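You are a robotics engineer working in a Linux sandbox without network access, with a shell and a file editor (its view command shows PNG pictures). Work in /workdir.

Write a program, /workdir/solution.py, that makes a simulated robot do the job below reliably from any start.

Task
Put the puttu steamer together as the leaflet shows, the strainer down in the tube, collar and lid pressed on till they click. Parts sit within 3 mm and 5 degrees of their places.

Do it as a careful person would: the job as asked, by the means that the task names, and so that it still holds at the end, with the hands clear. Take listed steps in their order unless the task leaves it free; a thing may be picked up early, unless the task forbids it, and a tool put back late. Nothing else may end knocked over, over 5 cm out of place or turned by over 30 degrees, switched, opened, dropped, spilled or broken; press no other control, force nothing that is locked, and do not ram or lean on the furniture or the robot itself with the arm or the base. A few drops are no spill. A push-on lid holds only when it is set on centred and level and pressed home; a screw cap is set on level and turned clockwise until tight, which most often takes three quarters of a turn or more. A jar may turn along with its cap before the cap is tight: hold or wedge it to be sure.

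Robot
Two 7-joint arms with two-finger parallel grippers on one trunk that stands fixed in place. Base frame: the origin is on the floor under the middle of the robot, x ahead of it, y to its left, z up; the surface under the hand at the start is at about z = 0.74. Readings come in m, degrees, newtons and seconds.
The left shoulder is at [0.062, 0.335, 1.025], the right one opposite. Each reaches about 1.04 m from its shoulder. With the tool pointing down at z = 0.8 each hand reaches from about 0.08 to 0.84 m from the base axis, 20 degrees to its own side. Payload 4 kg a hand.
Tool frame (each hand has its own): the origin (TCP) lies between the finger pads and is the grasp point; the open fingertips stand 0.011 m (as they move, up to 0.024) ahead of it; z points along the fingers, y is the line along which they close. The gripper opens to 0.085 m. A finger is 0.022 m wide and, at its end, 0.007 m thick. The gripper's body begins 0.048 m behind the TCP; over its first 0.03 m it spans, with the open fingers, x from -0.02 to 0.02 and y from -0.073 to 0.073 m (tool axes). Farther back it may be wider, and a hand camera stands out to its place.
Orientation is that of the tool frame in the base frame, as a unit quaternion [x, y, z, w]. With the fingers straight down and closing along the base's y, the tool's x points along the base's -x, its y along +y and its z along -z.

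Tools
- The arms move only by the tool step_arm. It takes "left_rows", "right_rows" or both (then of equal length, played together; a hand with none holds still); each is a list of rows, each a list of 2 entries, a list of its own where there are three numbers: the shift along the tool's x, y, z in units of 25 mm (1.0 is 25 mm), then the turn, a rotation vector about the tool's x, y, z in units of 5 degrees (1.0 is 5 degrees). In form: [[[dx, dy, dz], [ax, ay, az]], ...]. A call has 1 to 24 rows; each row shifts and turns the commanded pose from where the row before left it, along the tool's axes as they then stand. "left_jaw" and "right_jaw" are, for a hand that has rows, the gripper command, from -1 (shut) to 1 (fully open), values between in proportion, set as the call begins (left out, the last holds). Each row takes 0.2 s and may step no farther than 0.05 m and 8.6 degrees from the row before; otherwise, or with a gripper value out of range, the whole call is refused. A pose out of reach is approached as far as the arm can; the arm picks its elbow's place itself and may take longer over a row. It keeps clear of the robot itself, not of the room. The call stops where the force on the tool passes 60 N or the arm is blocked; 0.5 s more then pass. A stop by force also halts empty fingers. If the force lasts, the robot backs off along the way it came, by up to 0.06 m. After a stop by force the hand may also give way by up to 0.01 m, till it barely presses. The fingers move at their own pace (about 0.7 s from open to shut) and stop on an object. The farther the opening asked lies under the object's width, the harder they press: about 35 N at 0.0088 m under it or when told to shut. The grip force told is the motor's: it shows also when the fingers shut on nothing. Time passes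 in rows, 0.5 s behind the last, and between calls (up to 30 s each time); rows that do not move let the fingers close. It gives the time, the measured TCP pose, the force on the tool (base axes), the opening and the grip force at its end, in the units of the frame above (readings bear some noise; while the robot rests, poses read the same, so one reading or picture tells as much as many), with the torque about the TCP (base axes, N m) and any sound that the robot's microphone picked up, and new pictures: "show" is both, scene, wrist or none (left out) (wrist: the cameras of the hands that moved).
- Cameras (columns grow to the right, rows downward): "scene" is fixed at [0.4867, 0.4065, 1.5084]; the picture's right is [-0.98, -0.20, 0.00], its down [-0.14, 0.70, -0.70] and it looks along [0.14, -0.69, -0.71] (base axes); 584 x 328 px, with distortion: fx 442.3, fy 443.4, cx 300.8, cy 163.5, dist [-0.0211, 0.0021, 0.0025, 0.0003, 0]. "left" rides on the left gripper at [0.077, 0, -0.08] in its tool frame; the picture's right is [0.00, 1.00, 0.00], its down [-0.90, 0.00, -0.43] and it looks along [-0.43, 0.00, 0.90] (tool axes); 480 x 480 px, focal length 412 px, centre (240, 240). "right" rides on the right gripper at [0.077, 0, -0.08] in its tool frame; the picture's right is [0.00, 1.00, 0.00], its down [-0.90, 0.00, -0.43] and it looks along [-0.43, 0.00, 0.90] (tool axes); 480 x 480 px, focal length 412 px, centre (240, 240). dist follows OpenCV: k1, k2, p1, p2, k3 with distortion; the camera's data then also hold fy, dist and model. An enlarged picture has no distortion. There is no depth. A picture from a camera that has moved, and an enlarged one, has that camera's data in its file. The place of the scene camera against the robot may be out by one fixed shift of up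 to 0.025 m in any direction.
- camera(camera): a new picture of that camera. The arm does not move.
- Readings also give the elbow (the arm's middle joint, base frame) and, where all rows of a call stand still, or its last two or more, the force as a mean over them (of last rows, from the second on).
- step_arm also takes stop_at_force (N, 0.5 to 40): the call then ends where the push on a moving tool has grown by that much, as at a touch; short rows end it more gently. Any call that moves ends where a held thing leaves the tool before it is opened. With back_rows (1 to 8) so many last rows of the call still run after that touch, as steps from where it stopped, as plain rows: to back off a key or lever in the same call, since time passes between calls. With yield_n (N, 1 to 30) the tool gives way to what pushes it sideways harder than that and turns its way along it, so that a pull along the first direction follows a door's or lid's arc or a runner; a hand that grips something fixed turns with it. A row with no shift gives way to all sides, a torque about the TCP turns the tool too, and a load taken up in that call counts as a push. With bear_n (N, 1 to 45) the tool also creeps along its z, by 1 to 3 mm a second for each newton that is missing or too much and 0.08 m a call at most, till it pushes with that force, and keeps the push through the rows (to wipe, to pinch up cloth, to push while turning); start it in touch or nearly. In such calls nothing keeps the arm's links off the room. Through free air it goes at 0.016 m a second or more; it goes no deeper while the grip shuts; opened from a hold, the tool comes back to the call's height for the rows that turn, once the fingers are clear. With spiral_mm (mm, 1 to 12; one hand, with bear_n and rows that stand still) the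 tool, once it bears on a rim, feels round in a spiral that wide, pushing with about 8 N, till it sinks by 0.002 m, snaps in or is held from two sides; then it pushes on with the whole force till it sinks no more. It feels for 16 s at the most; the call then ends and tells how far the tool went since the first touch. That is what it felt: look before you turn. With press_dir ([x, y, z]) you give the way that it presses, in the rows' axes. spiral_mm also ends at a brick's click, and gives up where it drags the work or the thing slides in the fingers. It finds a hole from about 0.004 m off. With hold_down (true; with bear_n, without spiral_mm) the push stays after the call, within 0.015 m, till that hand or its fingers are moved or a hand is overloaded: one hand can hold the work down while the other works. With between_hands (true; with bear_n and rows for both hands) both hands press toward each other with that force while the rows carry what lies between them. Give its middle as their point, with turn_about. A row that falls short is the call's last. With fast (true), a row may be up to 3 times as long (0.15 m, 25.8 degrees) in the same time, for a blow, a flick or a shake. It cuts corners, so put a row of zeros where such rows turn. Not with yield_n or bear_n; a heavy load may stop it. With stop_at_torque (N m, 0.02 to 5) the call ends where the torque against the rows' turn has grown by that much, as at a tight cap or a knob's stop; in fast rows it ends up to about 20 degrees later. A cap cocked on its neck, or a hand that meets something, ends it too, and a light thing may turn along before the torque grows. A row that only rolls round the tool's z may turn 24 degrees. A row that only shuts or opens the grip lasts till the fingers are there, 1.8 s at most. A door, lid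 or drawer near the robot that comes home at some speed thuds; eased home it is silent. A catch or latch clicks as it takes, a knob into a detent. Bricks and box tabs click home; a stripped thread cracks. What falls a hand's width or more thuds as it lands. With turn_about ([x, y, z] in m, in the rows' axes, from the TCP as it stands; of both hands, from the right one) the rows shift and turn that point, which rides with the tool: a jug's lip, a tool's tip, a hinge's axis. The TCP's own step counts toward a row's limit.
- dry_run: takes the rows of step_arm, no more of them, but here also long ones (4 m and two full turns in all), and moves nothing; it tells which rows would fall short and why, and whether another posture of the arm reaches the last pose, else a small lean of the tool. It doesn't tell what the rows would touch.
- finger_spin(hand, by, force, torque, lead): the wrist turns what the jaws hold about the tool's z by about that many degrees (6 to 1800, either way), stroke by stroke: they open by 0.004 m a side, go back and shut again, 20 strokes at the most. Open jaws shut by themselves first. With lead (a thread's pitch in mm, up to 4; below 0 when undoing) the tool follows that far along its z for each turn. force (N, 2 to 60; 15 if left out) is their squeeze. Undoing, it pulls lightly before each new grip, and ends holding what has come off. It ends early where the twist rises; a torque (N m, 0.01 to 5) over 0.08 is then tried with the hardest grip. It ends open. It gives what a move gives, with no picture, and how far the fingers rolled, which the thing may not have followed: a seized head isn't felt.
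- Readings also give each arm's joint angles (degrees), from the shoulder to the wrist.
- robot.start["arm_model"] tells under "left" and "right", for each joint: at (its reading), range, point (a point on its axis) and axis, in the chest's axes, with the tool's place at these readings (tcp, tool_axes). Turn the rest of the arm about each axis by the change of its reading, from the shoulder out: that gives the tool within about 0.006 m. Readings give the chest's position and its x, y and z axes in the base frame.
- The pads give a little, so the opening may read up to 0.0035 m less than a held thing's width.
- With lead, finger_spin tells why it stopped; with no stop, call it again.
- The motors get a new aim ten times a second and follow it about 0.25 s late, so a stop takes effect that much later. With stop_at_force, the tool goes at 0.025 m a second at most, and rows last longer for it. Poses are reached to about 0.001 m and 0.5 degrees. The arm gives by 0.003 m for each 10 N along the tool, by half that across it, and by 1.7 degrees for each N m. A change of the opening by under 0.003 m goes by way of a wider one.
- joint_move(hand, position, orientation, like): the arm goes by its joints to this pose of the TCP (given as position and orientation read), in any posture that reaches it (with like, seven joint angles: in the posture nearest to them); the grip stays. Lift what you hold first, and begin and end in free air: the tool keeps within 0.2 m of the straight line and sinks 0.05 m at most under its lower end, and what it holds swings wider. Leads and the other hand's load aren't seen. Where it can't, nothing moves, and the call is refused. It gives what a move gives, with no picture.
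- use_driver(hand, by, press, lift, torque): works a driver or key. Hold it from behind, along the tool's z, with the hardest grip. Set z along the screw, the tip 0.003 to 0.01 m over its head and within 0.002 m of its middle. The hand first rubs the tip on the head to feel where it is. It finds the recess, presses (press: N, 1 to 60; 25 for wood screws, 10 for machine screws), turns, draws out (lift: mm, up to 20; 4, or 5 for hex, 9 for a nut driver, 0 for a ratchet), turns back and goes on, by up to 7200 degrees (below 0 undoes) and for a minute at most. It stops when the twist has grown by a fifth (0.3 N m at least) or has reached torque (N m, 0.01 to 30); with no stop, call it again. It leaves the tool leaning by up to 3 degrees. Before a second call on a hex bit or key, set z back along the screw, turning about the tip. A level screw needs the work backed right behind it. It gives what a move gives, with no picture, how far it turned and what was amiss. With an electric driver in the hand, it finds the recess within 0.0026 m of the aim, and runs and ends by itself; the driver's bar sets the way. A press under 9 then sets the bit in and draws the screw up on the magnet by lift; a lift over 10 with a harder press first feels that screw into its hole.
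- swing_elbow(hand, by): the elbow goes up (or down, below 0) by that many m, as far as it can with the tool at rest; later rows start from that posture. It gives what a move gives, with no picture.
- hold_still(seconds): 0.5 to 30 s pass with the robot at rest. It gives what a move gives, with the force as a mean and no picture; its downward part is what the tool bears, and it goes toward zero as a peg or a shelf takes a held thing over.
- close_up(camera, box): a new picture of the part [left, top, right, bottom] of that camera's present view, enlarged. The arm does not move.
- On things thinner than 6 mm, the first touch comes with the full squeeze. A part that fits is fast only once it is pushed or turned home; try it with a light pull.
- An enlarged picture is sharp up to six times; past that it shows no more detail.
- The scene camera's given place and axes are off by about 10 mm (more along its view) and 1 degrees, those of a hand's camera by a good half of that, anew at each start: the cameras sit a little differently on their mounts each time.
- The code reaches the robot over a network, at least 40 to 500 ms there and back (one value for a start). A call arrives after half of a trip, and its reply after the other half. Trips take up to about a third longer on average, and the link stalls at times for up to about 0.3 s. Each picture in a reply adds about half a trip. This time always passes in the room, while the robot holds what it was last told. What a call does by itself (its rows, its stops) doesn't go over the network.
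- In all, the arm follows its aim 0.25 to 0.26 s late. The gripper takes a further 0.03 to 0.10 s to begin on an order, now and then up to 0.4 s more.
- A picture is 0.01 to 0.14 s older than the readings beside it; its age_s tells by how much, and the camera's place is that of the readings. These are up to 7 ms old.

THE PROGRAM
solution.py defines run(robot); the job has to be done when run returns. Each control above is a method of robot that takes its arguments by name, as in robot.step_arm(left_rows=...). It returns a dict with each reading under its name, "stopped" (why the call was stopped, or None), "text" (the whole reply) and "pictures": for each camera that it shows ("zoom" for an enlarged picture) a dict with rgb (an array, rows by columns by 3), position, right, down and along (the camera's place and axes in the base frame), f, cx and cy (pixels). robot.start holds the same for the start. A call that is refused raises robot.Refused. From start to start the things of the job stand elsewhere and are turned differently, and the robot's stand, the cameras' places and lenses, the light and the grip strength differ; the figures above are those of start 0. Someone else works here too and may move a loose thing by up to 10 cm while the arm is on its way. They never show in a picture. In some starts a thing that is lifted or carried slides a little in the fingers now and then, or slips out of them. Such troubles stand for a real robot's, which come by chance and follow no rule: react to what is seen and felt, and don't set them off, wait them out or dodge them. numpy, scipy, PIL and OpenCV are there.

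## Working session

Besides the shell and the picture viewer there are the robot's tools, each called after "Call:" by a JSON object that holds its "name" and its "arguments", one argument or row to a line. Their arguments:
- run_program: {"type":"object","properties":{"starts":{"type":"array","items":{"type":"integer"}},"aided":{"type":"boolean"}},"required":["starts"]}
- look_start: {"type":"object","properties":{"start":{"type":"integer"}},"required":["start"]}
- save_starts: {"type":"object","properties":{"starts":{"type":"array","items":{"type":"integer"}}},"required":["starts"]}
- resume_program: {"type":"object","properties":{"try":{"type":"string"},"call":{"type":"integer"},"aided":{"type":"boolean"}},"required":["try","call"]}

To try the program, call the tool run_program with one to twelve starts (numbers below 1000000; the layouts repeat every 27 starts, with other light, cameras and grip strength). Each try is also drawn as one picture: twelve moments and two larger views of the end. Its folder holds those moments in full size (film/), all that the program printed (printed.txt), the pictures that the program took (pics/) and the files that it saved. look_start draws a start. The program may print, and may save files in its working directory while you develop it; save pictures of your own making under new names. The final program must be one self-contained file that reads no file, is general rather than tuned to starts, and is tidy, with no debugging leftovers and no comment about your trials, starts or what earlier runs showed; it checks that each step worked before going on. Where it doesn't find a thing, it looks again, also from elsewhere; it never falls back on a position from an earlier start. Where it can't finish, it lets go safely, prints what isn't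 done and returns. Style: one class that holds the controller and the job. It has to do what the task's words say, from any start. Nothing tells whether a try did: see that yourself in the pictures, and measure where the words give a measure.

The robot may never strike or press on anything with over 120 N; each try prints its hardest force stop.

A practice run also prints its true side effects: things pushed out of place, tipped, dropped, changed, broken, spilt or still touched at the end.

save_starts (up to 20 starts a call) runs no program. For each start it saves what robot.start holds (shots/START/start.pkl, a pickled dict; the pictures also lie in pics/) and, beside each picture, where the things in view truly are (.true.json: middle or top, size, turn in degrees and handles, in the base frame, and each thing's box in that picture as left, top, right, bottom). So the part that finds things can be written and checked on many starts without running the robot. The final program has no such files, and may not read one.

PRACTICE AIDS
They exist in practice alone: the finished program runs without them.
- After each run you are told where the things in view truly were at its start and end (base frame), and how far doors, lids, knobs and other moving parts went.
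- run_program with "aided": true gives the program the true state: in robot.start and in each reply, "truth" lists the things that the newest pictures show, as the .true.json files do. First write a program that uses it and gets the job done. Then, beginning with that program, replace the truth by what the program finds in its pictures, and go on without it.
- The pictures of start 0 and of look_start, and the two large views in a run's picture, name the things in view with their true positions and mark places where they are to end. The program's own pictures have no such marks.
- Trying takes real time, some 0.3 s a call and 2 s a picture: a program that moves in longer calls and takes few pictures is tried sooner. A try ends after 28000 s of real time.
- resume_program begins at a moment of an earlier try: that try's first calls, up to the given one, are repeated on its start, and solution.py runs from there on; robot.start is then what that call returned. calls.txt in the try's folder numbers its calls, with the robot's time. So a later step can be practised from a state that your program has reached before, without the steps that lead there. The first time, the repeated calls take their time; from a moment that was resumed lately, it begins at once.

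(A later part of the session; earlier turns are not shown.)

```bash
cd /workdir; ls; wc -l core.py; sed -n 1,420p core.py
```

```text
__pycache__
core.py
dev
mk.sh
mkx.sh
pics
runs
shots
solution.py
start0
1235 core.py
"""Puts a puttu steamer together: collar on the pot, tube in the collar, strainer in the tube, lid on top.

The right arm works alone and is guided by its hand camera. All parts are round, so each is found by
fitting its circular edges. A pose is a pair (position, axes) in the base frame; a part's position is
the middle of its foot. Lengths are in metres.
"""
from itertools import product

import cv2
import numpy as np
from scipy.spatial.distance import cdist
from scipy.spatial.transform import Rotation

UP = np.array([0.0, 0.0, 1.0])
LEVEL = np.eye(3)
STILL = [[0, 0, 0], [0, 0, 0]]
FULL_OPENING = 0.085
CAMERA_PLACE = np.array([0.077, 0.0, -0.08])
CAMERA_AXES = Rotation.from_euler("ZX", [90, -25.55], degrees=True).as_matrix()
MIDDLE = np.array([0.50, -0.25, 1.10])
MIDDLE_POSE = MIDDLE, Rotation.from_euler("ZYZ", [0, 165, 180], degrees=True).as_matrix()
EASY_POSTURE = [45, 10, 45, 90, -6, 68, 0]
LEAST_ELBOW_BEND = 12
LOOKOUTS = [((0.50, -0.28, 1.10), 0, 15), ((0.56, -0.08, 1.10), 50, 28),
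            ((0.64, -0.30, 1.08), -45, 28), ((0.45, -0.15, 1.08), -80, 5)]
MORE_LOOKOUTS = [((0.42, -0.33, 1.10), -20, 8), ((0.44, -0.02, 1.10), 20, 15),
                 ((0.66, 0.08, 1.06), 30, 35), ((0.68, -0.14, 1.10), 0, 32), ((0.55, -0.36, 1.10), -30, 25)]

# edges: (profile as (radius, height) points, +1 outline or -1 hole, +1 brighter or -1 darker inside, channel)
# body: the cylinders (radius, bottom, top) that make up the part
# on, seat: what carries it and how high over the counter its foot then is
# width, tips, opening: how wide it is where the pads take it, the fingertips' height there and their opening before
# span: the opening that puts both fingertips on its top; leans: how far the hand may lean while it sets the part in
# swings: whether it can tip in the pads
# rests: (tilt, height of its middle) for each way that it can lie; settles: the tilt from which it falls back upright
# across: (width, heights along its axis, slant of the pads to that axis as a sine) for taking it when it lies
PARTS = {
    "pot": dict(
        edges=[([(0.039, 0.110)], 1, 0, "grey"), ([(0.0323, 0.110)], 1, 0, "grey")],
        body=[(0.076, 0, 0.060), (0.068, 0.060, 0.075), (0.056, 0.075, 0.090), (0.040, 0.090, 0.110)], seat=0.0),
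    "collar": dict(
        edges=[([(0.0389, 0.023), (0.0386, 0.012)], 1, 1, "red"), ([(0.023, 0.021), (0.0236, 0.0)], -1, -1, "red")],
        body=[(0.032, 0, 0.012), (0.039, 0.012, 0.024)], on="pot", seat=0.098, clicks=True,
        width=0.078, tips=0.013, opening=0.085, span=0.055, leans=55, swings=True,
        rests=[(180, 0.012), (90, 0.039)], settles=75, across=(0.078, [0.018], 0.05)),
    "tube": dict(
        edges=[([(0.029, 0.155)], 1, 1, "grey"), ([(0.0272, 0.155)], 1, -1, "grey")],
        body=[(0.023, 0, 0.018), (0.029, 0.018, 0.155)], on="collar", seat=0.1045, clicks=False,
        width=0.058, tips=0.128, opening=0.080, span=0.049, leans=45, swings=False,
        rests=[(90, 0.029)], settles=4, across=(0.058, [0.135, 0.11, 0.085, 0.06, 0.035], 0.05)),
    "strainer": dict(
        edges=[([(0.0252, 0.0026)], 1, 1, "grey"), ([(0.0068, 0.1196), (0.0068, 0.107)], 1, 0, "grey")],
        body=[(0.025, 0, 0.003), (0.0027, 0.003, 0.106), (0.007, 0.106, 0.122)], on="tube", seat=0.126, clicks=False,
        width=0.014, tips=0.108, opening=0.045, span=0.0, leans=20, swings=True,
        rests=[(99, 0.016)], settles=8, across=(0.0054, [0.08, 0.06, 0.04, 0.025], 0.05)),
    "lid": dict(
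        edges=[([(0.0302, 0.015), (0.0318, 0.001)], 1, 0, "grey"), ([(0.0112, 0.036), (0.0112, 0.027)], 1, -1, "grey")],
        body=[(0.0315, 0, 0.015), (0.011, 0.026, 0.039)], on="tube", seat=0.2455, clicks=True,
        width=0.022, tips=0.023, opening=0.050, span=0.0, leans=55, swings=True,
        rests=[(133, 0.020), (180, 0.0195)], settles=50, across=(0.062, [0.007], 1)),
}
STEPS = ["collar", "tube", "strainer", "lid"]
ATTEMPTS = 10
LIGHT_PUSH = 3


class Setback(Exception):
    """A step did not work and has to begin again."""


def turn(vector):
    return cv2.Rodrigues(np.asarray(vector, float))[0]


def turn_between(a, b):
    return Rotation.from_matrix(b @ a.T).as_rotvec()


def hand_axes(heading, lean):
    """The tool's axes with the camera on top and the fingers leaning from straight down toward the heading."""
    return Rotation.from_euler("ZYZ", [heading, 180 - lean, 180], degrees=True).as_matrix()


def heading_of(axes):
    return np.degrees(np.arctan2(axes[0, 1], -axes[1, 1]))


def lean_of(axes):
    return np.degrees(np.arctan2(axes[2, 0], -axes[2, 2]))


def tilt_of(axes):
    return np.degrees(np.arccos(np.clip(axes[2, 2], -1, 1)))


def height_of(name):
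    return PARTS[name]["body"][-1][2]


def fingertip(opening):
    """How far the fingertips stand ahead of the TCP."""
    return np.sqrt(0.057 ** 2 - max(opening / 2 - 0.005, 0) ** 2) - 0.033


def jaw_for(opening):
    return float(np.clip(2 * opening / FULL_OPENING - 1, -1, 1))


def hand_balls(opening):
    """Balls (x, y, z, radius) in the tool frame that together cover the hand and wrist."""
    balls = [(0, 0, -0.09, 0.044), (0, 0, -0.14, 0.047), (0, 0, -0.20, 0.048), (0, 0, -0.26, 0.048),
             (0.083, 0, -0.09, 0.022), (-0.045, 0, -0.095, 0.026)]
    for side in (-1, 1):
        balls += [(x, side * (opening / 2 + 0.004), fingertip(opening) - back, 0.0065)
                  for x in (-0.0055, 0.0055) for back in (0.0055, 0.018)]
        balls += [(0, side * (opening / 2 + 0.011), -0.025, 0.016), (0, side * (0.03 + opening / 4), -0.06, 0.023),
                  (0.06, side * 0.025, -0.145, 0.028)]
    return np.array(balls)


def part_balls(name, pose):
    """Points on the part's body, as balls of no size."""
    profile = [(radius, z) for radius, bottom, top in PARTS[name]["body"] for z in np.r_[np.arange(bottom, top, 0.03), top]]
    return np.pad(circles(profile, 12).reshape(-1, 3) @ pose[1].T + pose[0], ((0, 0), (0, 1)))


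def cylinders(name, foot):
    """The upright part as cylinders (x, y, radius, bottom, top)."""
    return [(foot[0], foot[1], radius, foot[2] + bottom, foot[2] + top) for radius, bottom, top in PARTS[name]["body"]]


def distances(points, things, farthest=0.1):
    """How far each point is from the nearest of the upright cylinders; below zero within one."""
    low, high = points.min(0) - farthest, points.max(0) + farthest
    x, y, radius, _, top = things.T
    things = things[(top > low[2]) & (x + radius > low[0]) & (x - radius < high[0]) & (y + radius > low[1]) & (y - radius < high[1])]
    side = cdist(points[:, :2], things[:, :2]) - things[:, 2]
    over = np.maximum(points[:, 2:] - things[:, 4], things[:, 3] - points[:, 2:])
    return np.where((side > 0) & (over > 0), np.hypot(side, over), np.maximum(side, over)).min(1, initial=farthest)


def seen_from(frame, pose):
    return frame[1].T @ (pose[0] - frame[0]), frame[1].T @ pose[1]


def touch_pose(point, axes, opening):
    """The hand's pose that has the fingertips on the vertical through the point, their lower edge at its height."""
    return point + 0.011 * abs(axes[2, 0]) * UP - axes[:, 2] * fingertip(opening), axes


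def pinch_pose(point, axes, width):
    """The hand's pose that has the pads on the vertical through the point, their lower edge at its height."""
    return touch_pose(point, axes, width)[0] + 0.008 * axes[:, 2] * (1, 1, 0), axes


def grasp_pose(name, foot, axes):
    return pinch_pose(foot + PARTS[name]["tips"] * UP, axes, PARTS[name]["width"])


def straight_path(start, goals, step):
    poses = [start]
    for position, axes in goals:
        p0, axes0 = poses[-1]
        spin = turn_between(axes0, axes)
        n = int(max(np.linalg.norm(position - p0) / step, np.degrees(np.linalg.norm(spin)) / 8)) + 1
        poses += [(p0 + (position - p0) * k / n, turn(spin * k / n) @ axes0) for k in range(1, n + 1)]
    return poses


def rows_along(poses):
    return [[(a0.T @ (p1 - p0) / 0.025).tolist(), (np.degrees(a0.T @ turn_between(a0, a1)) / 5).tolist()]
            for (p0, a0), (p1, a1) in zip(poses, poses[1:])]


def project(view, points):
    x = (points - view["place"]) @ view["axes"]
    return view["centre"] + view["f"] * x[..., :2] / np.maximum(x[..., 2:], 1e-3)


def sample(image, pixels):
    at = pixels.reshape(len(pixels), -1, 2).astype(np.float32)
    values = cv2.remap(image, at, None, cv2.INTER_LINEAR, borderMode=cv2.BORDER_REPLICATE)
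    return values.reshape(pixels.shape[:-1] + image.shape[2:])


def slope_across(image, pixels, direction):
    return (sample(image, pixels - 0.75 * direction) - sample(image, pixels + 0.75 * direction)) / 1.5


def edge_merit(image, pixels, normals, polarity):
    """Near 1 where an edge with that normal lies within a pixel, near 0 or below elsewhere."""
    normals = normals[..., None, :]
    line = pixels[..., None, :] + np.array([[-0.8], [0], [0.8]]) * normals
    across, along = slope_across(image, line, normals), slope_across(image, line, normals[..., ::-1] * (1, -1))
    if polarity:
        across = (across * polarity).clip(0)
    return ((across ** 2 - 2 * along ** 2) / (across ** 2 + along ** 2 + 4)).max(-1)


def blank_out(view, points):
    """Marks the picture as hidden behind the convex thing with these corners."""
    hull = cv2.convexHull(project(view, points).clip(-5000, 5000).round().astype(np.int32))
    view["free"] = cv2.fillConvexPoly(view["free"].copy(), hull, 0)


def blank_part(view, name, pose):
    for radius, bottom, top in PARTS[name]["body"]:
        blank_out(view, circles([(radius + 0.003, bottom), (radius + 0.003, top)], 24).reshape(-1, 3) @ pose[1].T + pose[0])


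def circles(profile, count):
    angle = np.linspace(0, 2 * np.pi, count, endpoint=False)
    return np.array([np.column_stack([r * np.cos(angle), r * np.sin(angle), np.full(count, z)]) for r, z in profile])


def outline(view, edge, pose):
    """The points of an edge in the part's frame, their pixels and their outward normals in the picture."""
    profile, side = edge[:2]
    local = circles(profile, int(np.clip(profile[0][0] * 3000, 32, 96)))
    pixels = project(view, local @ pose[1].T + pose[0])
    normals = (np.roll(pixels[0], -1, 0) - np.roll(pixels[0], 1, 0))[:, ::-1] * (1, -1)
    normals /= np.linalg.norm(normals, axis=1, keepdims=True).clip(1e-9)
    normals *= np.sign(((pixels[0] - pixels[0].mean(0)) * normals).sum())
    outermost = np.argmax(side * (pixels * normals).sum(2), 0), np.arange(len(normals))
    return local[outermost], pixels[outermost], normals


def trace(view, name, pose, reach):
    """Looks for the part's edges within reach pixels of where the pose puts them."""
    found = []
    for edge in PARTS[name]["edges"]:
        local, pixels, normals = outline(view, edge, pose)
        shifts = np.arange(-reach - 0.5, reach + 0.51, 0.5)
        slope = slope_across(view[edge[3]], pixels[:, None] + shifts[:, None] * normals[:, None], normals[:, None])
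        slope = slope * edge[2] if edge[2] else abs(slope)
        left, mid, right = slope[:, :-2], slope[:, 1:-1], slope[:, 2:]
        merit = np.sqrt(mid.clip(0)) * (1 - 0.6 * (shifts[1:-1] / (reach + 0.5)) ** 2)
        merit *= (mid >= left) & (mid > right) & (mid > 1.5)
        best = np.arange(len(pixels)), merit.argmax(1)
        shift = shifts[1:-1][best[1]] + 0.25 * (left - right)[best] / np.minimum((left - 2 * mid + right)[best], -1e-6)
        good = (merit[best] > 0) & (sample(view["free"], pixels) > 0)
        found.append((local[good], (pixels + shift[:, None] * normals)[good], normals[good]))
    return [np.concatenate(column) for column in zip(*found)]


def misfit(view, traced, pose):
    """The traced edges' distances from the model in pixels, their change per shift of a point, and the points."""
    local, pixels, normals = traced
    points = local @ pose[1].T + pose[0]
    x = (points - view["place"]) @ view["axes"]
    change = np.column_stack([normals, -(normals * x[:, :2]).sum(1) / x[:, 2]]) * view["f"] / x[:, 2:]
    return ((pixels - project(view, points)) * normals).sum(1), change @ view["axes"].T, points


def fit(view, name, pose, off=0.004, rise=0.001, tilt=1e-4):
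    """Fits the part to the picture; off, rise and tilt are how far its place, height and axis may be wrong."""
    prior = 1 / np.array([0.02, 0.02, rise, tilt, tilt, 1e-4]) ** 2
    pivot = PARTS[name]["edges"][0][0][0][1] * UP
    widest = max(off * view["f"] / np.linalg.norm(pose[0] + pivot - view["place"]), 5)
    moved = np.zeros(6)
    for reach in np.round(2 * np.maximum(widest * 0.65 ** np.arange(np.log(widest) / 0.43 + 1), 1.5)) / 2:
        traced = trace(view, name, pose, reach)
        for _ in range(3):
            distance, change, points = misfit(view, traced, pose)
            centre = pose[0] + pose[1] @ pivot
            jacobian = np.c_[change, np.cross(points - centre, change)]
            weighted = jacobian.T / (1 + (distance / (0.35 * reach)) ** 2) ** 2
            step = np.linalg.solve(weighted @ jacobian + np.diag(prior), weighted @ distance - prior * moved)
            moved += step
            axes = turn(step[3:]) @ pose[1]
            pose = (centre + step[:3] - axes @ pivot, axes)
    merits, shown = [], []
    for edge in PARTS[name]["edges"]:
        _, pixels, normals = outline(view, edge, pose)
        seen = sample(view["free"], pixels) > 0
        merits.append(edge_merit(view[edge[3]], pixels, normals, edge[2])[seen].mean() if seen.sum() > 5 else 0.0)
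        shown.append(seen.mean())
    return dict(name=name, view=view, pose=pose, traced=traced, merits=np.array(merits), shown=np.array(shown))


def ring_places(view, name, level, near, within, count):
    """The likeliest places of the upright part whose foot is at the given level, from its widest edges."""
    edges = PARTS[name]["edges"]
    radius, height = np.mean(edges[0][0], 0)
    radii = [radius] + [e[0][0][0] for e in edges[1:] if abs(e[0][0][1] - height) < 0.005]
    cell = max((view["place"][2] - level - height) / view["f"], 0.0005)
    span = int((within + radius) / cell) + 6
    to_world = np.array([[cell, 0, near[0] - span * cell], [0, cell, near[1] - span * cell], [0, 0, level + height]])
    lens = np.array([[view["f"], 0, view["centre"][0]], [0, view["f"], view["centre"][1]], [0, 0, 1]])
    warp = lens @ view["axes"].T @ (to_world - np.outer(view["place"], UP))
    flat, free = (cv2.warpPerspective(image, warp, (2 * span + 1,) * 2, flags=cv2.INTER_LINEAR | cv2.WARP_INVERSE_MAP)
                  for image in (view[edges[0][3]], view["free"]))
    flat, free = cv2.GaussianBlur(flat, (0, 0), 0.6), cv2.erode(free, None).astype(np.float32)
    gx, gy = cv2.Sobel(flat, -1, 1, 0) / 8, cv2.Sobel(flat, -1, 0, 1) / 8
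    weight = free / (gx ** 2 + gy ** 2 + 4)
    k = np.arange(-int(radius / cell) - 4, int(radius / cell) + 5)
    offset = k + 1j * k[:, None]
    ring = sum(np.exp(-0.5 * (abs(offset) - r / cell) ** 2) for r in radii)
    doubled = ring * np.exp(2j * np.angle(offset))
    cosine, sine, cover = (cv2.filter2D(field, -1, kernel.astype(np.float32), borderType=cv2.BORDER_CONSTANT) for field, kernel in
                           [((gx ** 2 - gy ** 2) * weight, doubled.real), (2 * gx * gy * weight, doubled.imag), (free, ring)])
    score = (cosine + sine) / np.maximum(cover, 0.6 * ring.sum())
    score *= cv2.circle(np.zeros_like(score), (span, span), int(within / cell), 1, -1)
    places = []
    for _ in range(count):
        _, best, _, spot = cv2.minMaxLoc(score)
        if best > 0.25:
            places.append(to_world @ (*spot, 1) - height * UP)
        cv2.circle(score, spot, int(0.006 / cell), 0, -1)
    return places


def is_steel(found):
    view, (foot, axes) = found["view"], found["pose"]
    radius, height = PARTS[found["name"]]["edges"][0][0][0]
    pixels = project(view, circles([(0.9 * radius, height)], 48)[0] @ axes.T + foot)
    red, _, blue = sample(view["rgb"], pixels).T
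    return np.median((red - blue) / (red + 10)) < 0.3


def sightings(view, name, level, near, within, count=4):
    """The fits of the upright part that the picture bears out, the best first."""
    places = ring_places(view, name, level, near, within, count) + [np.r_[near[:2], level]]
    fits = [fit(view, name, (place, LEVEL), off=0.003) for place in places]
    fits = [f for f in fits if f["merits"][0] > 0.55 and f["merits"][1] > 0.4 and f["shown"].min() > 0.45
            and (name == "collar" or is_steel(f))]
    return sorted(fits, key=lambda f: -f["merits"].sum())


def edge_field(view, name, blur):
    """At each pixel the direction of the edges round it, as a vector of twice their angle, and the pixel's weight."""
    image = view[PARTS[name]["edges"][0][3]]
    gx, gy = cv2.Sobel(image, -1, 1, 0) / 8, cv2.Sobel(image, -1, 0, 1) / 8
    field = np.dstack([gy ** 2 - gx ** 2, -2 * gx * gy]) * (view["free"] / (gx ** 2 + gy ** 2 + 9))[..., None]
    weight = np.maximum(view["free"], np.pad(np.full(np.subtract(image.shape, 8), 0.3), 4))
    return np.dstack([cv2.GaussianBlur(field, (0, 0), blur) * view["free"][..., None], weight]).astype(np.float32)


def wire_frame(name, gap):
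    """Rows (point, direction, end that must face the camera) along the part's flanks and rims, seen from its +y."""
    rows = []
    for radius, bottom, top in PARTS[name]["body"]:
        rows += [(x, 0, z, 0, 0, 1, 0) for x in (-radius, radius) for z in np.arange(bottom + gap / 2, top, gap)]
        rows += [(x, y, z, -y, x, 0, end * (y < 0)) for z, end in ((bottom, -1), (top, 1))
                 for x, y, _ in circles([(radius, 0)], int(6.3 * radius / gap) + 1)[0]]
    return (np.array(rows) - (0, 0, height_of(name) / 2, 0, 0, 0, 0)).astype(np.float32)


def wire_match(view, field, name, wire, states):
    """For each state (middle, yaw, tilt) of the part, the share of its wire frame that lies on edges, and that is in view."""
    yaw, tilt = states[:, 3:].T
    middle = ((states[:, :3] - view["place"]) @ view["axes"]).astype(np.float32)
    axis = (np.column_stack([np.sin(tilt) * np.cos(yaw), np.sin(tilt) * np.sin(yaw), np.cos(tilt)]) @ view["axes"]).astype(np.float32)
    side = np.cross(axis, middle)
    side /= np.linalg.norm(side, axis=1, keepdims=True).clip(1e-6)
    frame = np.stack([side, np.cross(axis, side), axis], 2)
    points, along = frame @ wire[:, :3].T + middle[..., None], frame @ wire[:, 3:6].T
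    rays = points[:, :2] / points[:, 2:].clip(1e-3)
    dx, dy = (along[:, :2] - rays * along[:, 2:]).transpose(1, 0, 2)
    cosine, sine, weight = sample(field, view["centre"] + view["f"] * rays.transpose(0, 2, 1)).transpose(2, 0, 1)
    match = (cosine * (dx ** 2 - dy ** 2) + sine * 2 * dx * dy) / (dx ** 2 + dy ** 2 + 1e-12)
    _, sight_y, sight_z = np.einsum("nij,ni->jn", frame, -middle)[..., None]
    radius, bottom, top = max(PARTS[name]["body"])
    to_widest = (wire[:, 2].clip(bottom - height_of(name) / 2, top - height_of(name) / 2) - wire[:, 2]) / (sight_z + 1e-9)
    hidden = (to_widest > 1e-4) & (np.hypot(wire[:, 0], wire[:, 1] + to_widest * sight_y) < radius)
    visible = (wire[:, 6] * sight_z >= 0) & ~hidden
    return (np.array([match, weight]) * visible).sum(2) / visible.sum(1)


def best_state(views, name, states):
    """Refines the likeliest of the part's states, coarse to fine; gives the best and its merit."""
    nudges = np.array(list(product((0, -0.01, 0.01), (0, -0.01, 0.01), [0], (0, -0.21, 0.21), [0])))
    for size, keep in ((1, 500), (0.5, 200), (0.25, 40), (0.12, 20), (0.06, 1)):
        fields = [edge_field(view, name, max(4 * size, 0.7)) for view in views]
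        wire = wire_frame(name, 0.012 if size > 0.4 else 0.005)
        tries = states[:, None] + size * nudges[:1 if len(states) > 500 else None]
        match, shown = np.hstack([sum(wire_match(view, field, name, wire, batch) for view, field in zip(views, fields))
                                  for batch in np.array_split(tries.reshape(-1, 5), tries.size // 20000 + 1)])
        merits = (match / np.maximum(shown, min(1.5, 0.6 * len(views)))).reshape(len(states), -1)
        best = np.argsort(-merits.max(1))[:keep]
        states = tries[best, merits[best].argmax(1)]
    return states[0], merits.max()


def pose_of(name, state):
    axes = Rotation.from_euler("ZY", state[3:]).as_matrix()
    return state[:3] - axes[:, 2] * height_of(name) / 2, axes


def stands_out(view):
    """Where the picture is much brighter or more coloured than the counter."""
    bright, dull = cv2.blur(view["rgb"].max(2), (3, 3)), cv2.blur(view["rgb"].min(2), (3, 3))
    return ((bright > 1.8 * np.percentile(bright, 35)) | (bright - dull > 0.25 * (bright + 10))).astype(np.uint8)


def without_strangers(view):
    """The picture without what can't be a part: brass, and wide bright faces such as the leaflet's and the wall's."""
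    red, green, blue = cv2.blur(view["rgb"], (3, 3)).transpose(2, 0, 1)
    brass = cv2.morphologyEx((green - blue > 0.2 * (red + 30)).astype(np.uint8), cv2.MORPH_OPEN, np.ones((5, 5)))
    bright = cv2.morphologyEx(stands_out(view), cv2.MORPH_CLOSE, np.ones((15, 15))) * cv2.dilate(view["free"], np.ones((9, 9)))
    cores = cv2.distanceTransform(bright, cv2.DIST_L2, 5) > 46
    faces = bright * (cv2.distanceTransform(1 - cores.astype(np.uint8), cv2.DIST_L2, 5) < 85)
    return dict(view, free=view["free"] * (1 - cv2.dilate(brass | faces, np.ones((9, 9)))))


class SteamerAssembler:
    def __init__(self, robot):
        self.robot = robot
        self.now = robot.start
        model = robot.start["arm_model"]["right"]
        chest, chest_axes = np.array(robot.start["chest position"]), np.array(robot.start["chest axes"])
        self.model_angles, self.limits = np.array(model["at"]), np.array(model["range"], float)
        self.limits[3, 0] = LEAST_ELBOW_BEND
        self.pivots, self.hinges = np.array(model["point"]) @ chest_axes + chest, np.array(model["axis"]) @ chest_axes
        self.model_pose = (np.array(model["tcp"]) @ chest_axes + chest,
                           Rotation.from_matrix((np.array(model["tool_axes"]) @ chest_axes).T).as_matrix())
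        self.mount_error = np.zeros(6)
        self.sag = np.zeros(3)
        self.counter = 0.74
        self.wall = self.pivots[1, 1] - 0.165
```

```bash
cd /workdir; sed -n 420,850p core.py
```

```text
        self.wall = self.pivots[1, 1] - 0.165
        self.handle = None
        self.view = None
        self.places = {}
        self.sighted = {}
        self.sighted_before = []
        self.clutter = []
        self.held = None
        self.grip_width = 0
        self.in_hand = None
        self.clicks = 0
        self.done = []

    # ---- moving ----

    def call(self, control, **arguments):
        """Works a control and takes in its readings, sounds and picture; returns why it was stopped, if it was."""
        try:
            self.now = getattr(self.robot, control)(**arguments)
        except self.robot.Refused as refusal:
            raise Setback(f"{control} was refused: {refusal}") from refusal
        heard = self.now.get("heard", "")
        self.clicks += heard.count("snap") - heard.count("pop")
        self.view = None
        if "right" in self.now["pictures"]:
            self.view = self.make_view(self.now["pictures"]["right"])
            self.sag = self.view["hand"][0] - self.now["right_position"]
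        if self.held and self.now["right_width"] < max(self.grip_width - 0.005, self.grip_width / 2):
            self.places[self.held] = np.r_[self.held_pose()[0][:2], self.counter]
            lost, self.held = self.held, None
            raise Setback(f"the {lost} slipped out of the fingers")
        return self.now["stopped"]

    def hand(self):
        """The hand's pose; the camera's place includes the arm's sag, which the plain reading lacks."""
        if self.view:
            return self.view["hand"]
        return self.now["right_position"] + self.sag, Rotation.from_quat(self.now["right_orientation"]).as_matrix()

    def move(self, *goals, step=0.04, look=True, **options):
        """Goes through the goals on straight lines; returns whether a touch that was asked for ended the move."""
        rows = rows_along(straight_path(self.hand(), goals, step)) + [STILL] * (2 if look else 0)
        for first in range(0, len(rows), 24):
            show = "wrist" if look and first + 24 >= len(rows) else "none"
            stopped = self.call("step_arm", right_rows=rows[first:first + 24], show=show, **options)
            if stopped and "left the tool" in stopped and not self.held:
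                return self.move(*goals, step=step, look=look, **options)
            if stopped and "stop_at_force" not in options:
                raise Setback(f"the arm was {stopped}")
            if stopped:
                return True
        return False

    def shift(self, by, **options):
        position, axes = self.hand()
        return self.move((position + by, axes), **options)

    def set_fingers(self, opening, look=False):
        self.call("step_arm", right_rows=[STILL] * 3, right_jaw=jaw_for(opening), show="wrist" if look else "none")

    def upward_force(self):
        self.call("hold_still", seconds=2.5)
        return self.now["right_mean force"][2]

    def look(self):
        if not self.view:
            self.call("step_arm", right_rows=[STILL], show="wrist")
        return self.view

    # ---- planning ----

    def forward(self, angles):
        rotation, shift, pivots, hinges = LEVEL, np.zeros(3), np.empty((7, 3)), np.empty((7, 3))
        for i, angle in enumerate(np.radians(angles - self.model_angles)):
            pivots[i], hinges[i] = rotation @ self.pivots[i] + shift, rotation @ self.hinges[i]
            rotation = rotation @ turn(self.hinges[i] * angle)
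            shift = pivots[i] - rotation @ self.pivots[i]
        return rotation @ self.model_pose[0] + shift, rotation @ self.model_pose[1], pivots, hinges

    def rehearse(self, poses, angles):
        """Follows the poses as the arm would; gives the least angle left to a joint that nears its limit, 0 if it fails."""
        spare, angles, forearms = np.inf, np.array(angles, float), []
        at_first = abs(angles[:, None] - self.limits)
        for position, axes in poses:
            for _ in range(10):
                p, a, pivots, hinges = self.forward(angles)
                error = np.r_[position - p, 0.3 * cv2.Rodrigues(axes @ a.T)[0].ravel()]
                if error @ error < 1e-6:
                    break
                jacobian = np.r_[np.cross(hinges, p - pivots).T, 0.3 * hinges.T]
                angles = angles + np.degrees(jacobian.T @ np.linalg.solve(jacobian @ jacobian.T + 1e-4 * np.eye(6), error))
            else:
                return 0
            room = min(pivots[3, 1] - self.wall - 0.095, pivots[5, 1] - self.wall - 0.075, np.hypot(*pivots[5, :2]) - 0.16)
            if forearms and room < min(last_room, 0):
                return 0
            last_room = room - 0.002
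            forearms.append(np.linspace(pivots[3], pivots[5], 7)[3:])
            left = (angles[:, None] - self.limits) * (1, -1)
            spare = left[left < at_first - 4].min(initial=spare)
        return spare if room > 0 and distances(np.vstack(forearms), self.obstacles(without=self.held)).min() > 0.07 else 0

    def obstacles(self, without=None):
        """Upright cylinders (x, y, radius, bottom, top) that cover the things on the counter."""
        things = [c for name, foot in self.places.items() if name != without for c in cylinders(name, foot)]
        for out, height in zip(np.linspace(0.08, 0.172, 10), np.linspace(0.071, 0.092, 10)):
            x, y, z = self.places["pot"] + self.handle * out + height * UP
            things.append((x, y, 0.012, z - 0.013, z + 0.008))
        return np.array(things + self.clutter)

    def clearance(self, pose, balls, things):
        """The least gap from the balls, which ride with the hand in that pose, to the things, the wall or the counter.

        The counter's height is known best, so a gap to it counts fourfold.
        """
        centres, radii = pose[0] + balls[:, :3] @ pose[1].T, balls[:, 3]
        gaps = np.minimum(distances(centres, things), centres[:, 1] - self.wall) - radii
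        return min(gaps.min(), 4 * (centres[:, 2] - radii - self.counter).min())

    def route(self, goal, opening):
        """Waypoints to the goal that keep the arm, the hand and its load clear of everything, or None."""
        start, things, balls = self.hand(), self.obstacles(without=self.held), hand_balls(opening)
        if self.held:
            balls = np.r_[balls, part_balls(self.held, self.in_hand)]
        ends = [(pose[0], self.clearance(pose, balls, things) - 0.002) for pose in (start, goal)]
        if ends[1][1] < -0.007:
            return None
        halfway = ((start[0] + goal[0]) / 2, turn(turn_between(start[1], goal[1]) / 2) @ start[1])
        ahead = turn(-np.radians(heading_of(goal[1])) * UP) @ goal[1]
        detours = [halfway, ((halfway[0] + MIDDLE) / 2, halfway[1]), (MIDDLE, ahead), MIDDLE_POSE]
        levels = max(start[0][2], goal[0][2]) + np.arange(0, 0.25, 0.04)
        upright = sorted(product((1, 0.5, 0), repeat=2), key=sum, reverse=True)
        for gap, z, (lift, drop), (place, axes) in product((0.025, 0.01), levels, upright, detours):
            waypoints = [(start[0] + lift * (z - start[0][2]) * UP, start[1]), (np.r_[place[:2], z], axes),
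                         (goal[0] + drop * (z - goal[0][2]) * UP, goal[1]), goal]
            if (all(self.clearance(pose, balls, things) > min([gap] + [least for end, least in ends if np.linalg.norm(pose[0] - end) < 0.13])
                    for pose in straight_path(start, waypoints, 0.015))
                    and self.rehearse(straight_path(start, waypoints, 0.05), self.now["right_joint angles"]) > 3):
                return waypoints
        return None

    def travel(self, goal, opening=None):
        """Goes to the goal round all obstacles and sets the fingers on the way."""
        widest = max(self.now["right_width"], opening or 0)
        waypoints = self.route(goal, widest)
        if waypoints is None:
            self.go_to_middle()
            waypoints = self.route(goal, widest)
        if waypoints is None:
            raise Setback("the arm has no free way")
        self.move(*waypoints, **({} if opening is None else {"right_jaw": jaw_for(opening)}))
        miss = seen_from(goal, self.hand())
        if np.linalg.norm(miss[0]) > 0.015 or tilt_of(miss[1]) > 4:
            raise Setback("the arm fell short")

    def go_to_middle(self):
        """Brings the arm to its easy posture, above everything."""
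        position, axes = self.hand()
        for _ in range(2):
            for goal in [(MIDDLE, hand_axes(heading, 15)) for heading in (0, 40, -40)] + [(np.r_[position[:2], MIDDLE[2]], axes)]:
                waypoints = self.route(goal, self.now["right_width"])
                if waypoints:
                    self.move(*waypoints, look=False)
                    return self.take_easy_posture()
            self.call("swing_elbow", hand="right", by=0.15)
        raise Setback("the arm has no free way")

    def take_easy_posture(self):
        orientation = Rotation.from_matrix(MIDDLE_POSE[1]).as_quat().tolist()
        self.call("joint_move", hand="right", position=MIDDLE.tolist(), orientation=orientation, like=EASY_POSTURE)

    def ease(self, poses):
        """The least spare angle, up to 15 degrees, with which the arm gets from its easy posture through the poses."""
        return min(self.rehearse(straight_path(MIDDLE_POSE, poses, 0.08), EASY_POSTURE), 15)

    def seat_of(self, name):
        return self.places["pot"] + PARTS[name]["seat"] * UP

    def mouth_of(self, name):
        base = PARTS[name]["on"]
        return self.seat_of(base) + height_of(base) * UP

    def stand_off(self, name, axes):
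        """Where the held part's foot waits so that the camera sees the whole mouth past it."""
        camera = grasp_pose(name, 0.06 * UP, axes)[0] + axes @ CAMERA_PLACE
        ray = axes @ CAMERA_AXES @ (0, -0.3, 1)
        return self.mouth_of(name) + 0.06 * UP - camera + ray * camera[2] / ray[2]

    def best_heading(self, lean, way_for):
        """The heading at the pot that is easiest on the arm for the poses that way_for(axes) gives, and its ease."""
        outward = self.places["pot"] - self.pivots[1]
        best = (-np.inf, 0)
        for heading in np.degrees(np.arctan2(outward[1], outward[0])) + np.array([0, -25, 25, -50, 50, -75, 75]):
            way = way_for(hand_axes(heading, lean))
            if best[0] < 15 and all(self.clearance(pose, hand_balls(FULL_OPENING)[:6], self.obstacles()) > 0.005 for pose in way):
                best = max(best, (self.ease(way), heading), key=lambda option: option[0])
        return best

    def easiest(self, options):
        """Of the options (merit, poses, choice), the choice that is best once the arm's ease counts too, or None."""
        best = (-np.inf, None)
        for merit, way, choice in sorted(options, key=lambda option: -option[0]):
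            ease = self.ease(way) if merit + 30 > best[0] else 0
            if ease > 3 and merit + 2 * ease > best[0]:
                best = (merit + 2 * ease, choice)
        return best[1]

    def safest_grasp(self, name, pose, opening, grasps):
        """Of the grasps (merit, hand's pose, way back), the pose and way back that leave most room for hand and part."""
        things, balls, options = self.obstacles(without=name), hand_balls(opening), []
        for merit, grasp, back in grasps:
            way = [(grasp[0] + out * back, grasp[1]) for out in np.linspace(0.085, 0, 10)]
            gap = min(self.clearance(at, balls, things) for at in way)
            if gap > 0.001:
                load = part_balls(name, seen_from(grasp, pose))
                *load_gaps, at_rest = (self.clearance(at, load, things) for at in way)
                if min(load_gaps) > min(at_rest, 0) - 0.003:
                    options.append((merit + 1500 * min(gap, 0.02) + 500 * min(load_gaps + [0.01]), [way[0], grasp], (grasp, back)))
        choice = self.easiest(options)
        if choice is None:
            raise Setback(f"there is no safe way to take the {name}")
        return choice

    def plan(self, name):
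        """Picks the hand's axes and way back for taking the part, and its heading for setting it in with the same lean."""
        part, foot, grasps, set_headings = PARTS[name], self.places[name], [], {}
        for lean in range(0, part["leans"] + 1, 5):
            set_ease, set_headings[lean] = self.best_heading(lean, lambda axes: [
                grasp_pose(name, place, axes) for place in (self.stand_off(name, axes), self.mouth_of(name), self.seat_of(name))])
            grasps += [(2 * set_ease - 20 * abs(lean - 10) / part["leans"] - 0.04 * abs(heading) - 0.1 * slant,
                        grasp_pose(name, foot, hand_axes(heading, lean)), -hand_axes(heading, slant)[:, 2])
                       for heading in range(-135, 136, 15) for slant in {0, lean, lean + 20} if set_ease > 3]
        (_, axes), back = self.safest_grasp(name, (foot, LEVEL), part["opening"], grasps)
        return axes, back, set_headings[round(lean_of(axes))]

    def plan_lift(self, name, pose, opening):
        """Picks the hand's pose and way back for taking the fallen part so that it can then be turned upright."""
        (width, heights, slant), axis, grasps = PARTS[name]["across"], pose[1][:, 2], []
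        headings = (np.degrees(np.arctan2(axis[1], axis[0])) + np.arange(0, 360, 15)) % 360 - 180
        for height, heading, lean in product(heights, headings[abs(headings) < 150], range(-45, 61, 5)):
            axes, point = hand_axes(heading, lean), pose[0] + height * axis
            grasp = pinch_pose(np.r_[point[:2], max(point[2] - 0.011, self.counter + 0.003)], axes, width)
            (position, turned), balls = seen_from(pose, grasp), hand_balls(opening)[:6]
            palm_gaps = distances(balls[:, :3] @ turned.T + position, np.array(cylinders(name, 0 * UP))) - balls[:, 3]
            skew = abs(axes[:, 1] @ axis)
            if skew < slant and palm_gaps.min() > 0.003:
                tilt_left = min(tilt_of(hand_axes(0, other) @ turned.T) for other in range(-45, 61, 5))
                merit = 25 * (tilt_left < PARTS[name]["settles"]) - 0.3 * tilt_left - 100 * skew ** 2 - 0.04 * abs(heading)
                for roll in (0, -0.35, 0.35):
                    rolled = point + turn(roll * axis) @ (grasp[0] - point), turn(roll * axis) @ axes
                    grasps += [(merit + back[2] - 30 * abs(roll), rolled, back) for back in (UP, -rolled[1][:, 2])]
        return self.safest_grasp(name, pose, opening, grasps)

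    def plan_landing(self, upright):
        """The hand's pose that has the held part on a free spot: upright enough, or else lying and handy to take again."""
        name, things = self.held, self.obstacles(without=self.held)
        load, balls = part_balls(name, self.in_hand)[:, :3], hand_balls(FULL_OPENING)
        spots = np.array(list(product(np.arange(0.40, 0.61, 0.05), np.arange(self.wall + 0.14, 0.08, 0.05), [self.counter + 0.02])))
        room = distances(spots, things, 0.14)
        tilt, tolerance = (0, PARTS[name]["settles"]) if upright else (PARTS[name]["rests"][0][0], 6)
        misses = {lean: abs(tilt_of(hand_axes(0, lean) @ self.in_hand[1]) - tilt) for lean in range(-90, 91, 5)}
        leans = [lean for lean, miss in misses.items() if miss < tolerance]
        options = []
        for lean, i, heading in product(leans, np.argsort(-room)[:15], range(-120, 121, 15)):
            axes = hand_axes(heading, lean)
            points, (x, y, _) = load @ axes.T, axes @ self.in_hand[1][:, 2]
            pose = np.r_[spots[i, :2] - points.mean(0)[:2], self.counter - points[:, 2].min()], axes
            next_grasp = [] if upright else [(pose[0] + 0.01 * UP, hand_axes(np.degrees(np.arctan2(-y, -x)), 50))]
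            gap = min(self.clearance(at, balls, things) for at in [pose] + next_grasp)
            if gap > 0.01 and distances(points + pose[0], things).min() > 0.015:
                merit = 500 * min(gap, 0.04) + 200 * room[i] - misses[lean] - 0.15 * abs(heading)
                options.append((merit, [(pose[0] + 0.1 * UP, axes), pose] + next_grasp, pose))
        return self.easiest(options)

    # ---- seeing ----

    def make_view(self, picture):
        rgb = picture["rgb"].astype(np.float32)
        brightness = rgb.sum(2)
        neutral = np.median(rgb[brightness <= np.median(brightness)], 0).clip(1)
        rgb *= neutral.mean() / neutral
        axes = Rotation.from_matrix(np.column_stack([picture[key] for key in ("right", "down", "along")])).as_matrix()
        tool_axes = axes @ CAMERA_AXES.T
        view = dict(told=(np.array(picture["position"]), axes), f=picture["f"], rgb=rgb,
                    centre=np.array([picture["cx"], picture["cy"]]) - 0.5,
                    hand=(picture["position"] - tool_axes @ CAMERA_PLACE, tool_axes),
                    grey=cv2.GaussianBlur(16 * np.sqrt(rgb.mean(2)), (0, 0), 0.7),
                    red=cv2.GaussianBlur(rgb[..., 0] - rgb[..., 1:].max(2), (0, 0), 0.7),
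                    free=np.pad(np.ones(np.subtract(brightness.shape, 8), np.uint8), 4))
        self.correct(view)
        half, tip = self.now["right_width"] / 2, fingertip(self.now["right_width"]) + 0.002
        finger = np.array([(0.013, half - 0.002, tip), (0.013, half + 0.010, tip), (0.013, half - 0.002, -0.05),
                           (0.020, half + 0.030, -0.03), (0.020, half + 0.030, -0.05)])
        for side in (-1, 1):
            blank_out(view, np.r_[finger * (1, side, 1), finger * (-1, side, 1)] @ tool_axes.T + view["hand"][0])
        return view

    def correct(self, view):
        place, axes = view["told"]
        view["place"], view["axes"] = place + axes @ self.mount_error[:3], axes @ turn(self.mount_error[3:])

    def level_of(self, name):
        return self.seat_of(name)[2] if name in self.done else self.counter

    def best_group(self, views, name):
        """The sightings of the part, one a view, that agree best on a place."""
        seen = [sightings(view, name, self.level_of(name), view["place"] + 0.4 * view["axes"][:, 2], 0.32) for view in views]
        groups = [[next(iter(near)) for near in ([f for f in fits if np.linalg.norm(f["pose"][0] - seed["pose"][0]) < 0.025]
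                                                 for fits in seen) if near] for fits in seen for seed in fits]
        return max(groups, key=lambda group: sum(f["merits"].sum() - 1 for f in group), default=[])

    def calibrate(self):
        """Finds the camera's mounting error and the counter's height with which all sightings agree; returns the places."""
        groups = list(self.sighted.values()) + self.sighted_before
        start = np.r_[np.zeros(6), 0.74, np.ravel([np.mean([f["pose"][0][:2] for f in group], 0) for group in groups])]
        prior = 20 / np.r_[[0.005] * 3, [0.008] * 3, 0.001, [1.0] * 2 * len(groups)] ** 2
        x = np.r_[self.mount_error, self.counter, start[7:]]
        for softness in (8, 4, 2, 1, 1, 0.7, 0.7):
            matrix, vector = np.diag(prior), prior * (start - x)
            for i, group in enumerate(groups):
                for found in group:
                    view = found["view"]
                    self.correct(view)
                    distance, change, points = misfit(view, found["traced"], (np.r_[x[7 + 2 * i:9 + 2 * i], x[6]], LEVEL))
                    jacobian = np.zeros((len(distance), len(x)))
                    jacobian[:, :3] = -change @ view["axes"]
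                    jacobian[:, 3:6] = -np.cross(points - view["place"], change) @ view["axes"]
                    jacobian[:, 6], jacobian[:, 7 + 2 * i:9 + 2 * i] = change[:, 2], change[:, :2]
                    weighted = jacobian.T / (1 + (distance / softness) ** 2)
                    matrix, vector = matrix + weighted @ jacobian, vector + weighted @ distance
            x += np.linalg.solve(matrix, vector)
            self.mount_error, self.counter = x[:6].copy(), x[6]
        self.correct(self.view)
        return {name: np.r_[x[7 + 2 * i:9 + 2 * i], x[6]] for i, name in enumerate(self.sighted)}

    def find_handle(self, views):
        """The direction of the pot's handle, from its two long edges."""
        angle = np.radians(np.arange(0, 360, 0.5))
        way = np.column_stack([np.cos(angle), np.sin(angle), 0 * angle])[:, None]
        spine = self.places["pot"] + way * np.linspace(0.085, 0.172, 24)[:, None] + np.outer(np.linspace(0.072, 0.092, 24), UP)
        score = 0
        for view in views:
            for side in (-0.01, 0.01):
                pixels = project(view, spine + side * np.cross(UP, way))
                normals = (pixels[:, -1:] - pixels[:, :1])[..., ::-1] * (1, -1)
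                normals /= np.linalg.norm(normals, axis=2, keepdims=True)
                score += (edge_merit(view["grey"], pixels, normals, 0) * (sample(view["free"], pixels) > 0)).mean(1)
        return way[np.argmax(score), 0]

    def find_wall(self, views):
        """The y of the bright wall that ends the dark counter on the right."""
        ys = np.arange(-0.35, -0.75, -0.002)
        x, y = np.meshgrid(np.arange(0.35, 0.8, 0.005), ys)
        strips = []
        for view in views:
            pixels = project(view, np.dstack([x, y, np.full_like(x, self.counter)]))
            strips.append(np.ma.array(sample(view["grey"], pixels), mask=sample(view["free"], pixels) == 0))
        profile = np.ma.median(np.ma.hstack(strips), 1).filled(np.inf)
        return ys[np.argmax(np.r_[profile[:-1] > 1.25 * np.median(profile[:30]), True])] + 0.012

    def get_ready(self):
        """Takes the left hand out of the way and turns the right one round, away from the wall."""
        left = np.array(self.now["left_position"]), Rotation.from_quat(self.now["left_orientation"]).as_matrix()
        if left[0][1] < 0.3:
            self.call("step_arm", left_rows=rows_along(straight_path(left, [(np.array([0.48, 0.36, 1.08]), left[1])], 0.04)))
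        way, inward = -np.sign(self.now["right_joint angles"][6]), MIDDLE - (0.04, 0, 0.02)
        heading = heading_of(self.hand()[1])
        self.move((inward, hand_axes(heading + 25 * way, 0)), (inward, hand_axes(heading + 100 * way, 0)),
                  MIDDLE_POSE, look=False)
        self.take_easy_posture()

    def survey(self):
        """Finds all parts, the handle and the wall, and calibrates the camera on the way."""
        views = []
        for lookouts in (LOOKOUTS, MORE_LOOKOUTS):
            for position, heading, lean in lookouts:
                self.move((np.array(position), hand_axes(heading, lean)))
                views.append(self.look())
            for _ in range(2):
                groups = {name: self.best_group(views, name) for name in PARTS}
                self.sighted = {name: group for name, group in groups.items() if group}
                if self.sighted:
                    self.places = self.calibrate()
                for view in views:
                    self.correct(view)
            if min(map(len, groups.values())) > 1:
                break
        if "pot" not in self.places:
            raise Setback("the pot was not found")
        self.handle, self.wall = self.find_handle(views), self.find_wall(views)

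    def blank_things(self, view, name, above):
        """The picture without what the load and the other things, as far as they rise over that level, hide."""
        view = dict(view)
        if self.held:
            blank_part(view, self.held, self.held_pose())
        for x, y, radius, bottom, top in self.obstacles(without=name)[:-len(self.clutter) or None]:
            points = circles([(radius, max(bottom, above)), (radius, top)], 16).reshape(-1, 3) + (x, y, 0)
            if top > above + 0.01 and ((points - view["place"]) @ view["axes"][:, 2]).min() > 0.01:
                blank_out(view, points)
        return view

    def clear_view(self, name):
        return self.blank_things(self.look(), name, self.level_of(name) + height_of(name))

    def put_at(self, name, place):
        """Notes the part's place; what is already put together moves as one."""
        stack = ["pot"] + self.done
        for other in stack if name in stack else [name]:
            self.places[other] = np.r_[place[:2], self.level_of(other)]

    def locate(self, name):
        """Updates the part's place from the present picture; returns how far it was off, or infinity if it is not seen."""
        guess = self.places[name]
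        seen = sightings(self.clear_view(name), name, self.level_of(name), guess, 0.13)
        seen = [f for f in seen if np.linalg.norm((f["pose"][0] - guess)[:2]) < 0.003] or seen
        if not seen:
            return np.inf
        found = seen[0]
        if name not in ["pot"] + self.done:
            stayed = np.linalg.norm((found["pose"][0] - guess)[:2]) < 0.006
            self.sighted[name] = (self.sighted.get(name, []) if stayed else []) + [found]
            self.calibrate()
            found = fit(found["view"], name, found["pose"])
        self.put_at(name, found["pose"][0])
        return np.linalg.norm((self.places[name] - guess)[:2])

    def look_around(self, name):
        """Goes from lookout to lookout and yields the pictures so far."""
        hanging = np.linalg.norm(self.in_hand[0]) if self.held else 0
        lowest = max(foot[2] + height_of(other) for other, foot in self.places.items() if other != self.held) + hanging + 0.06
```

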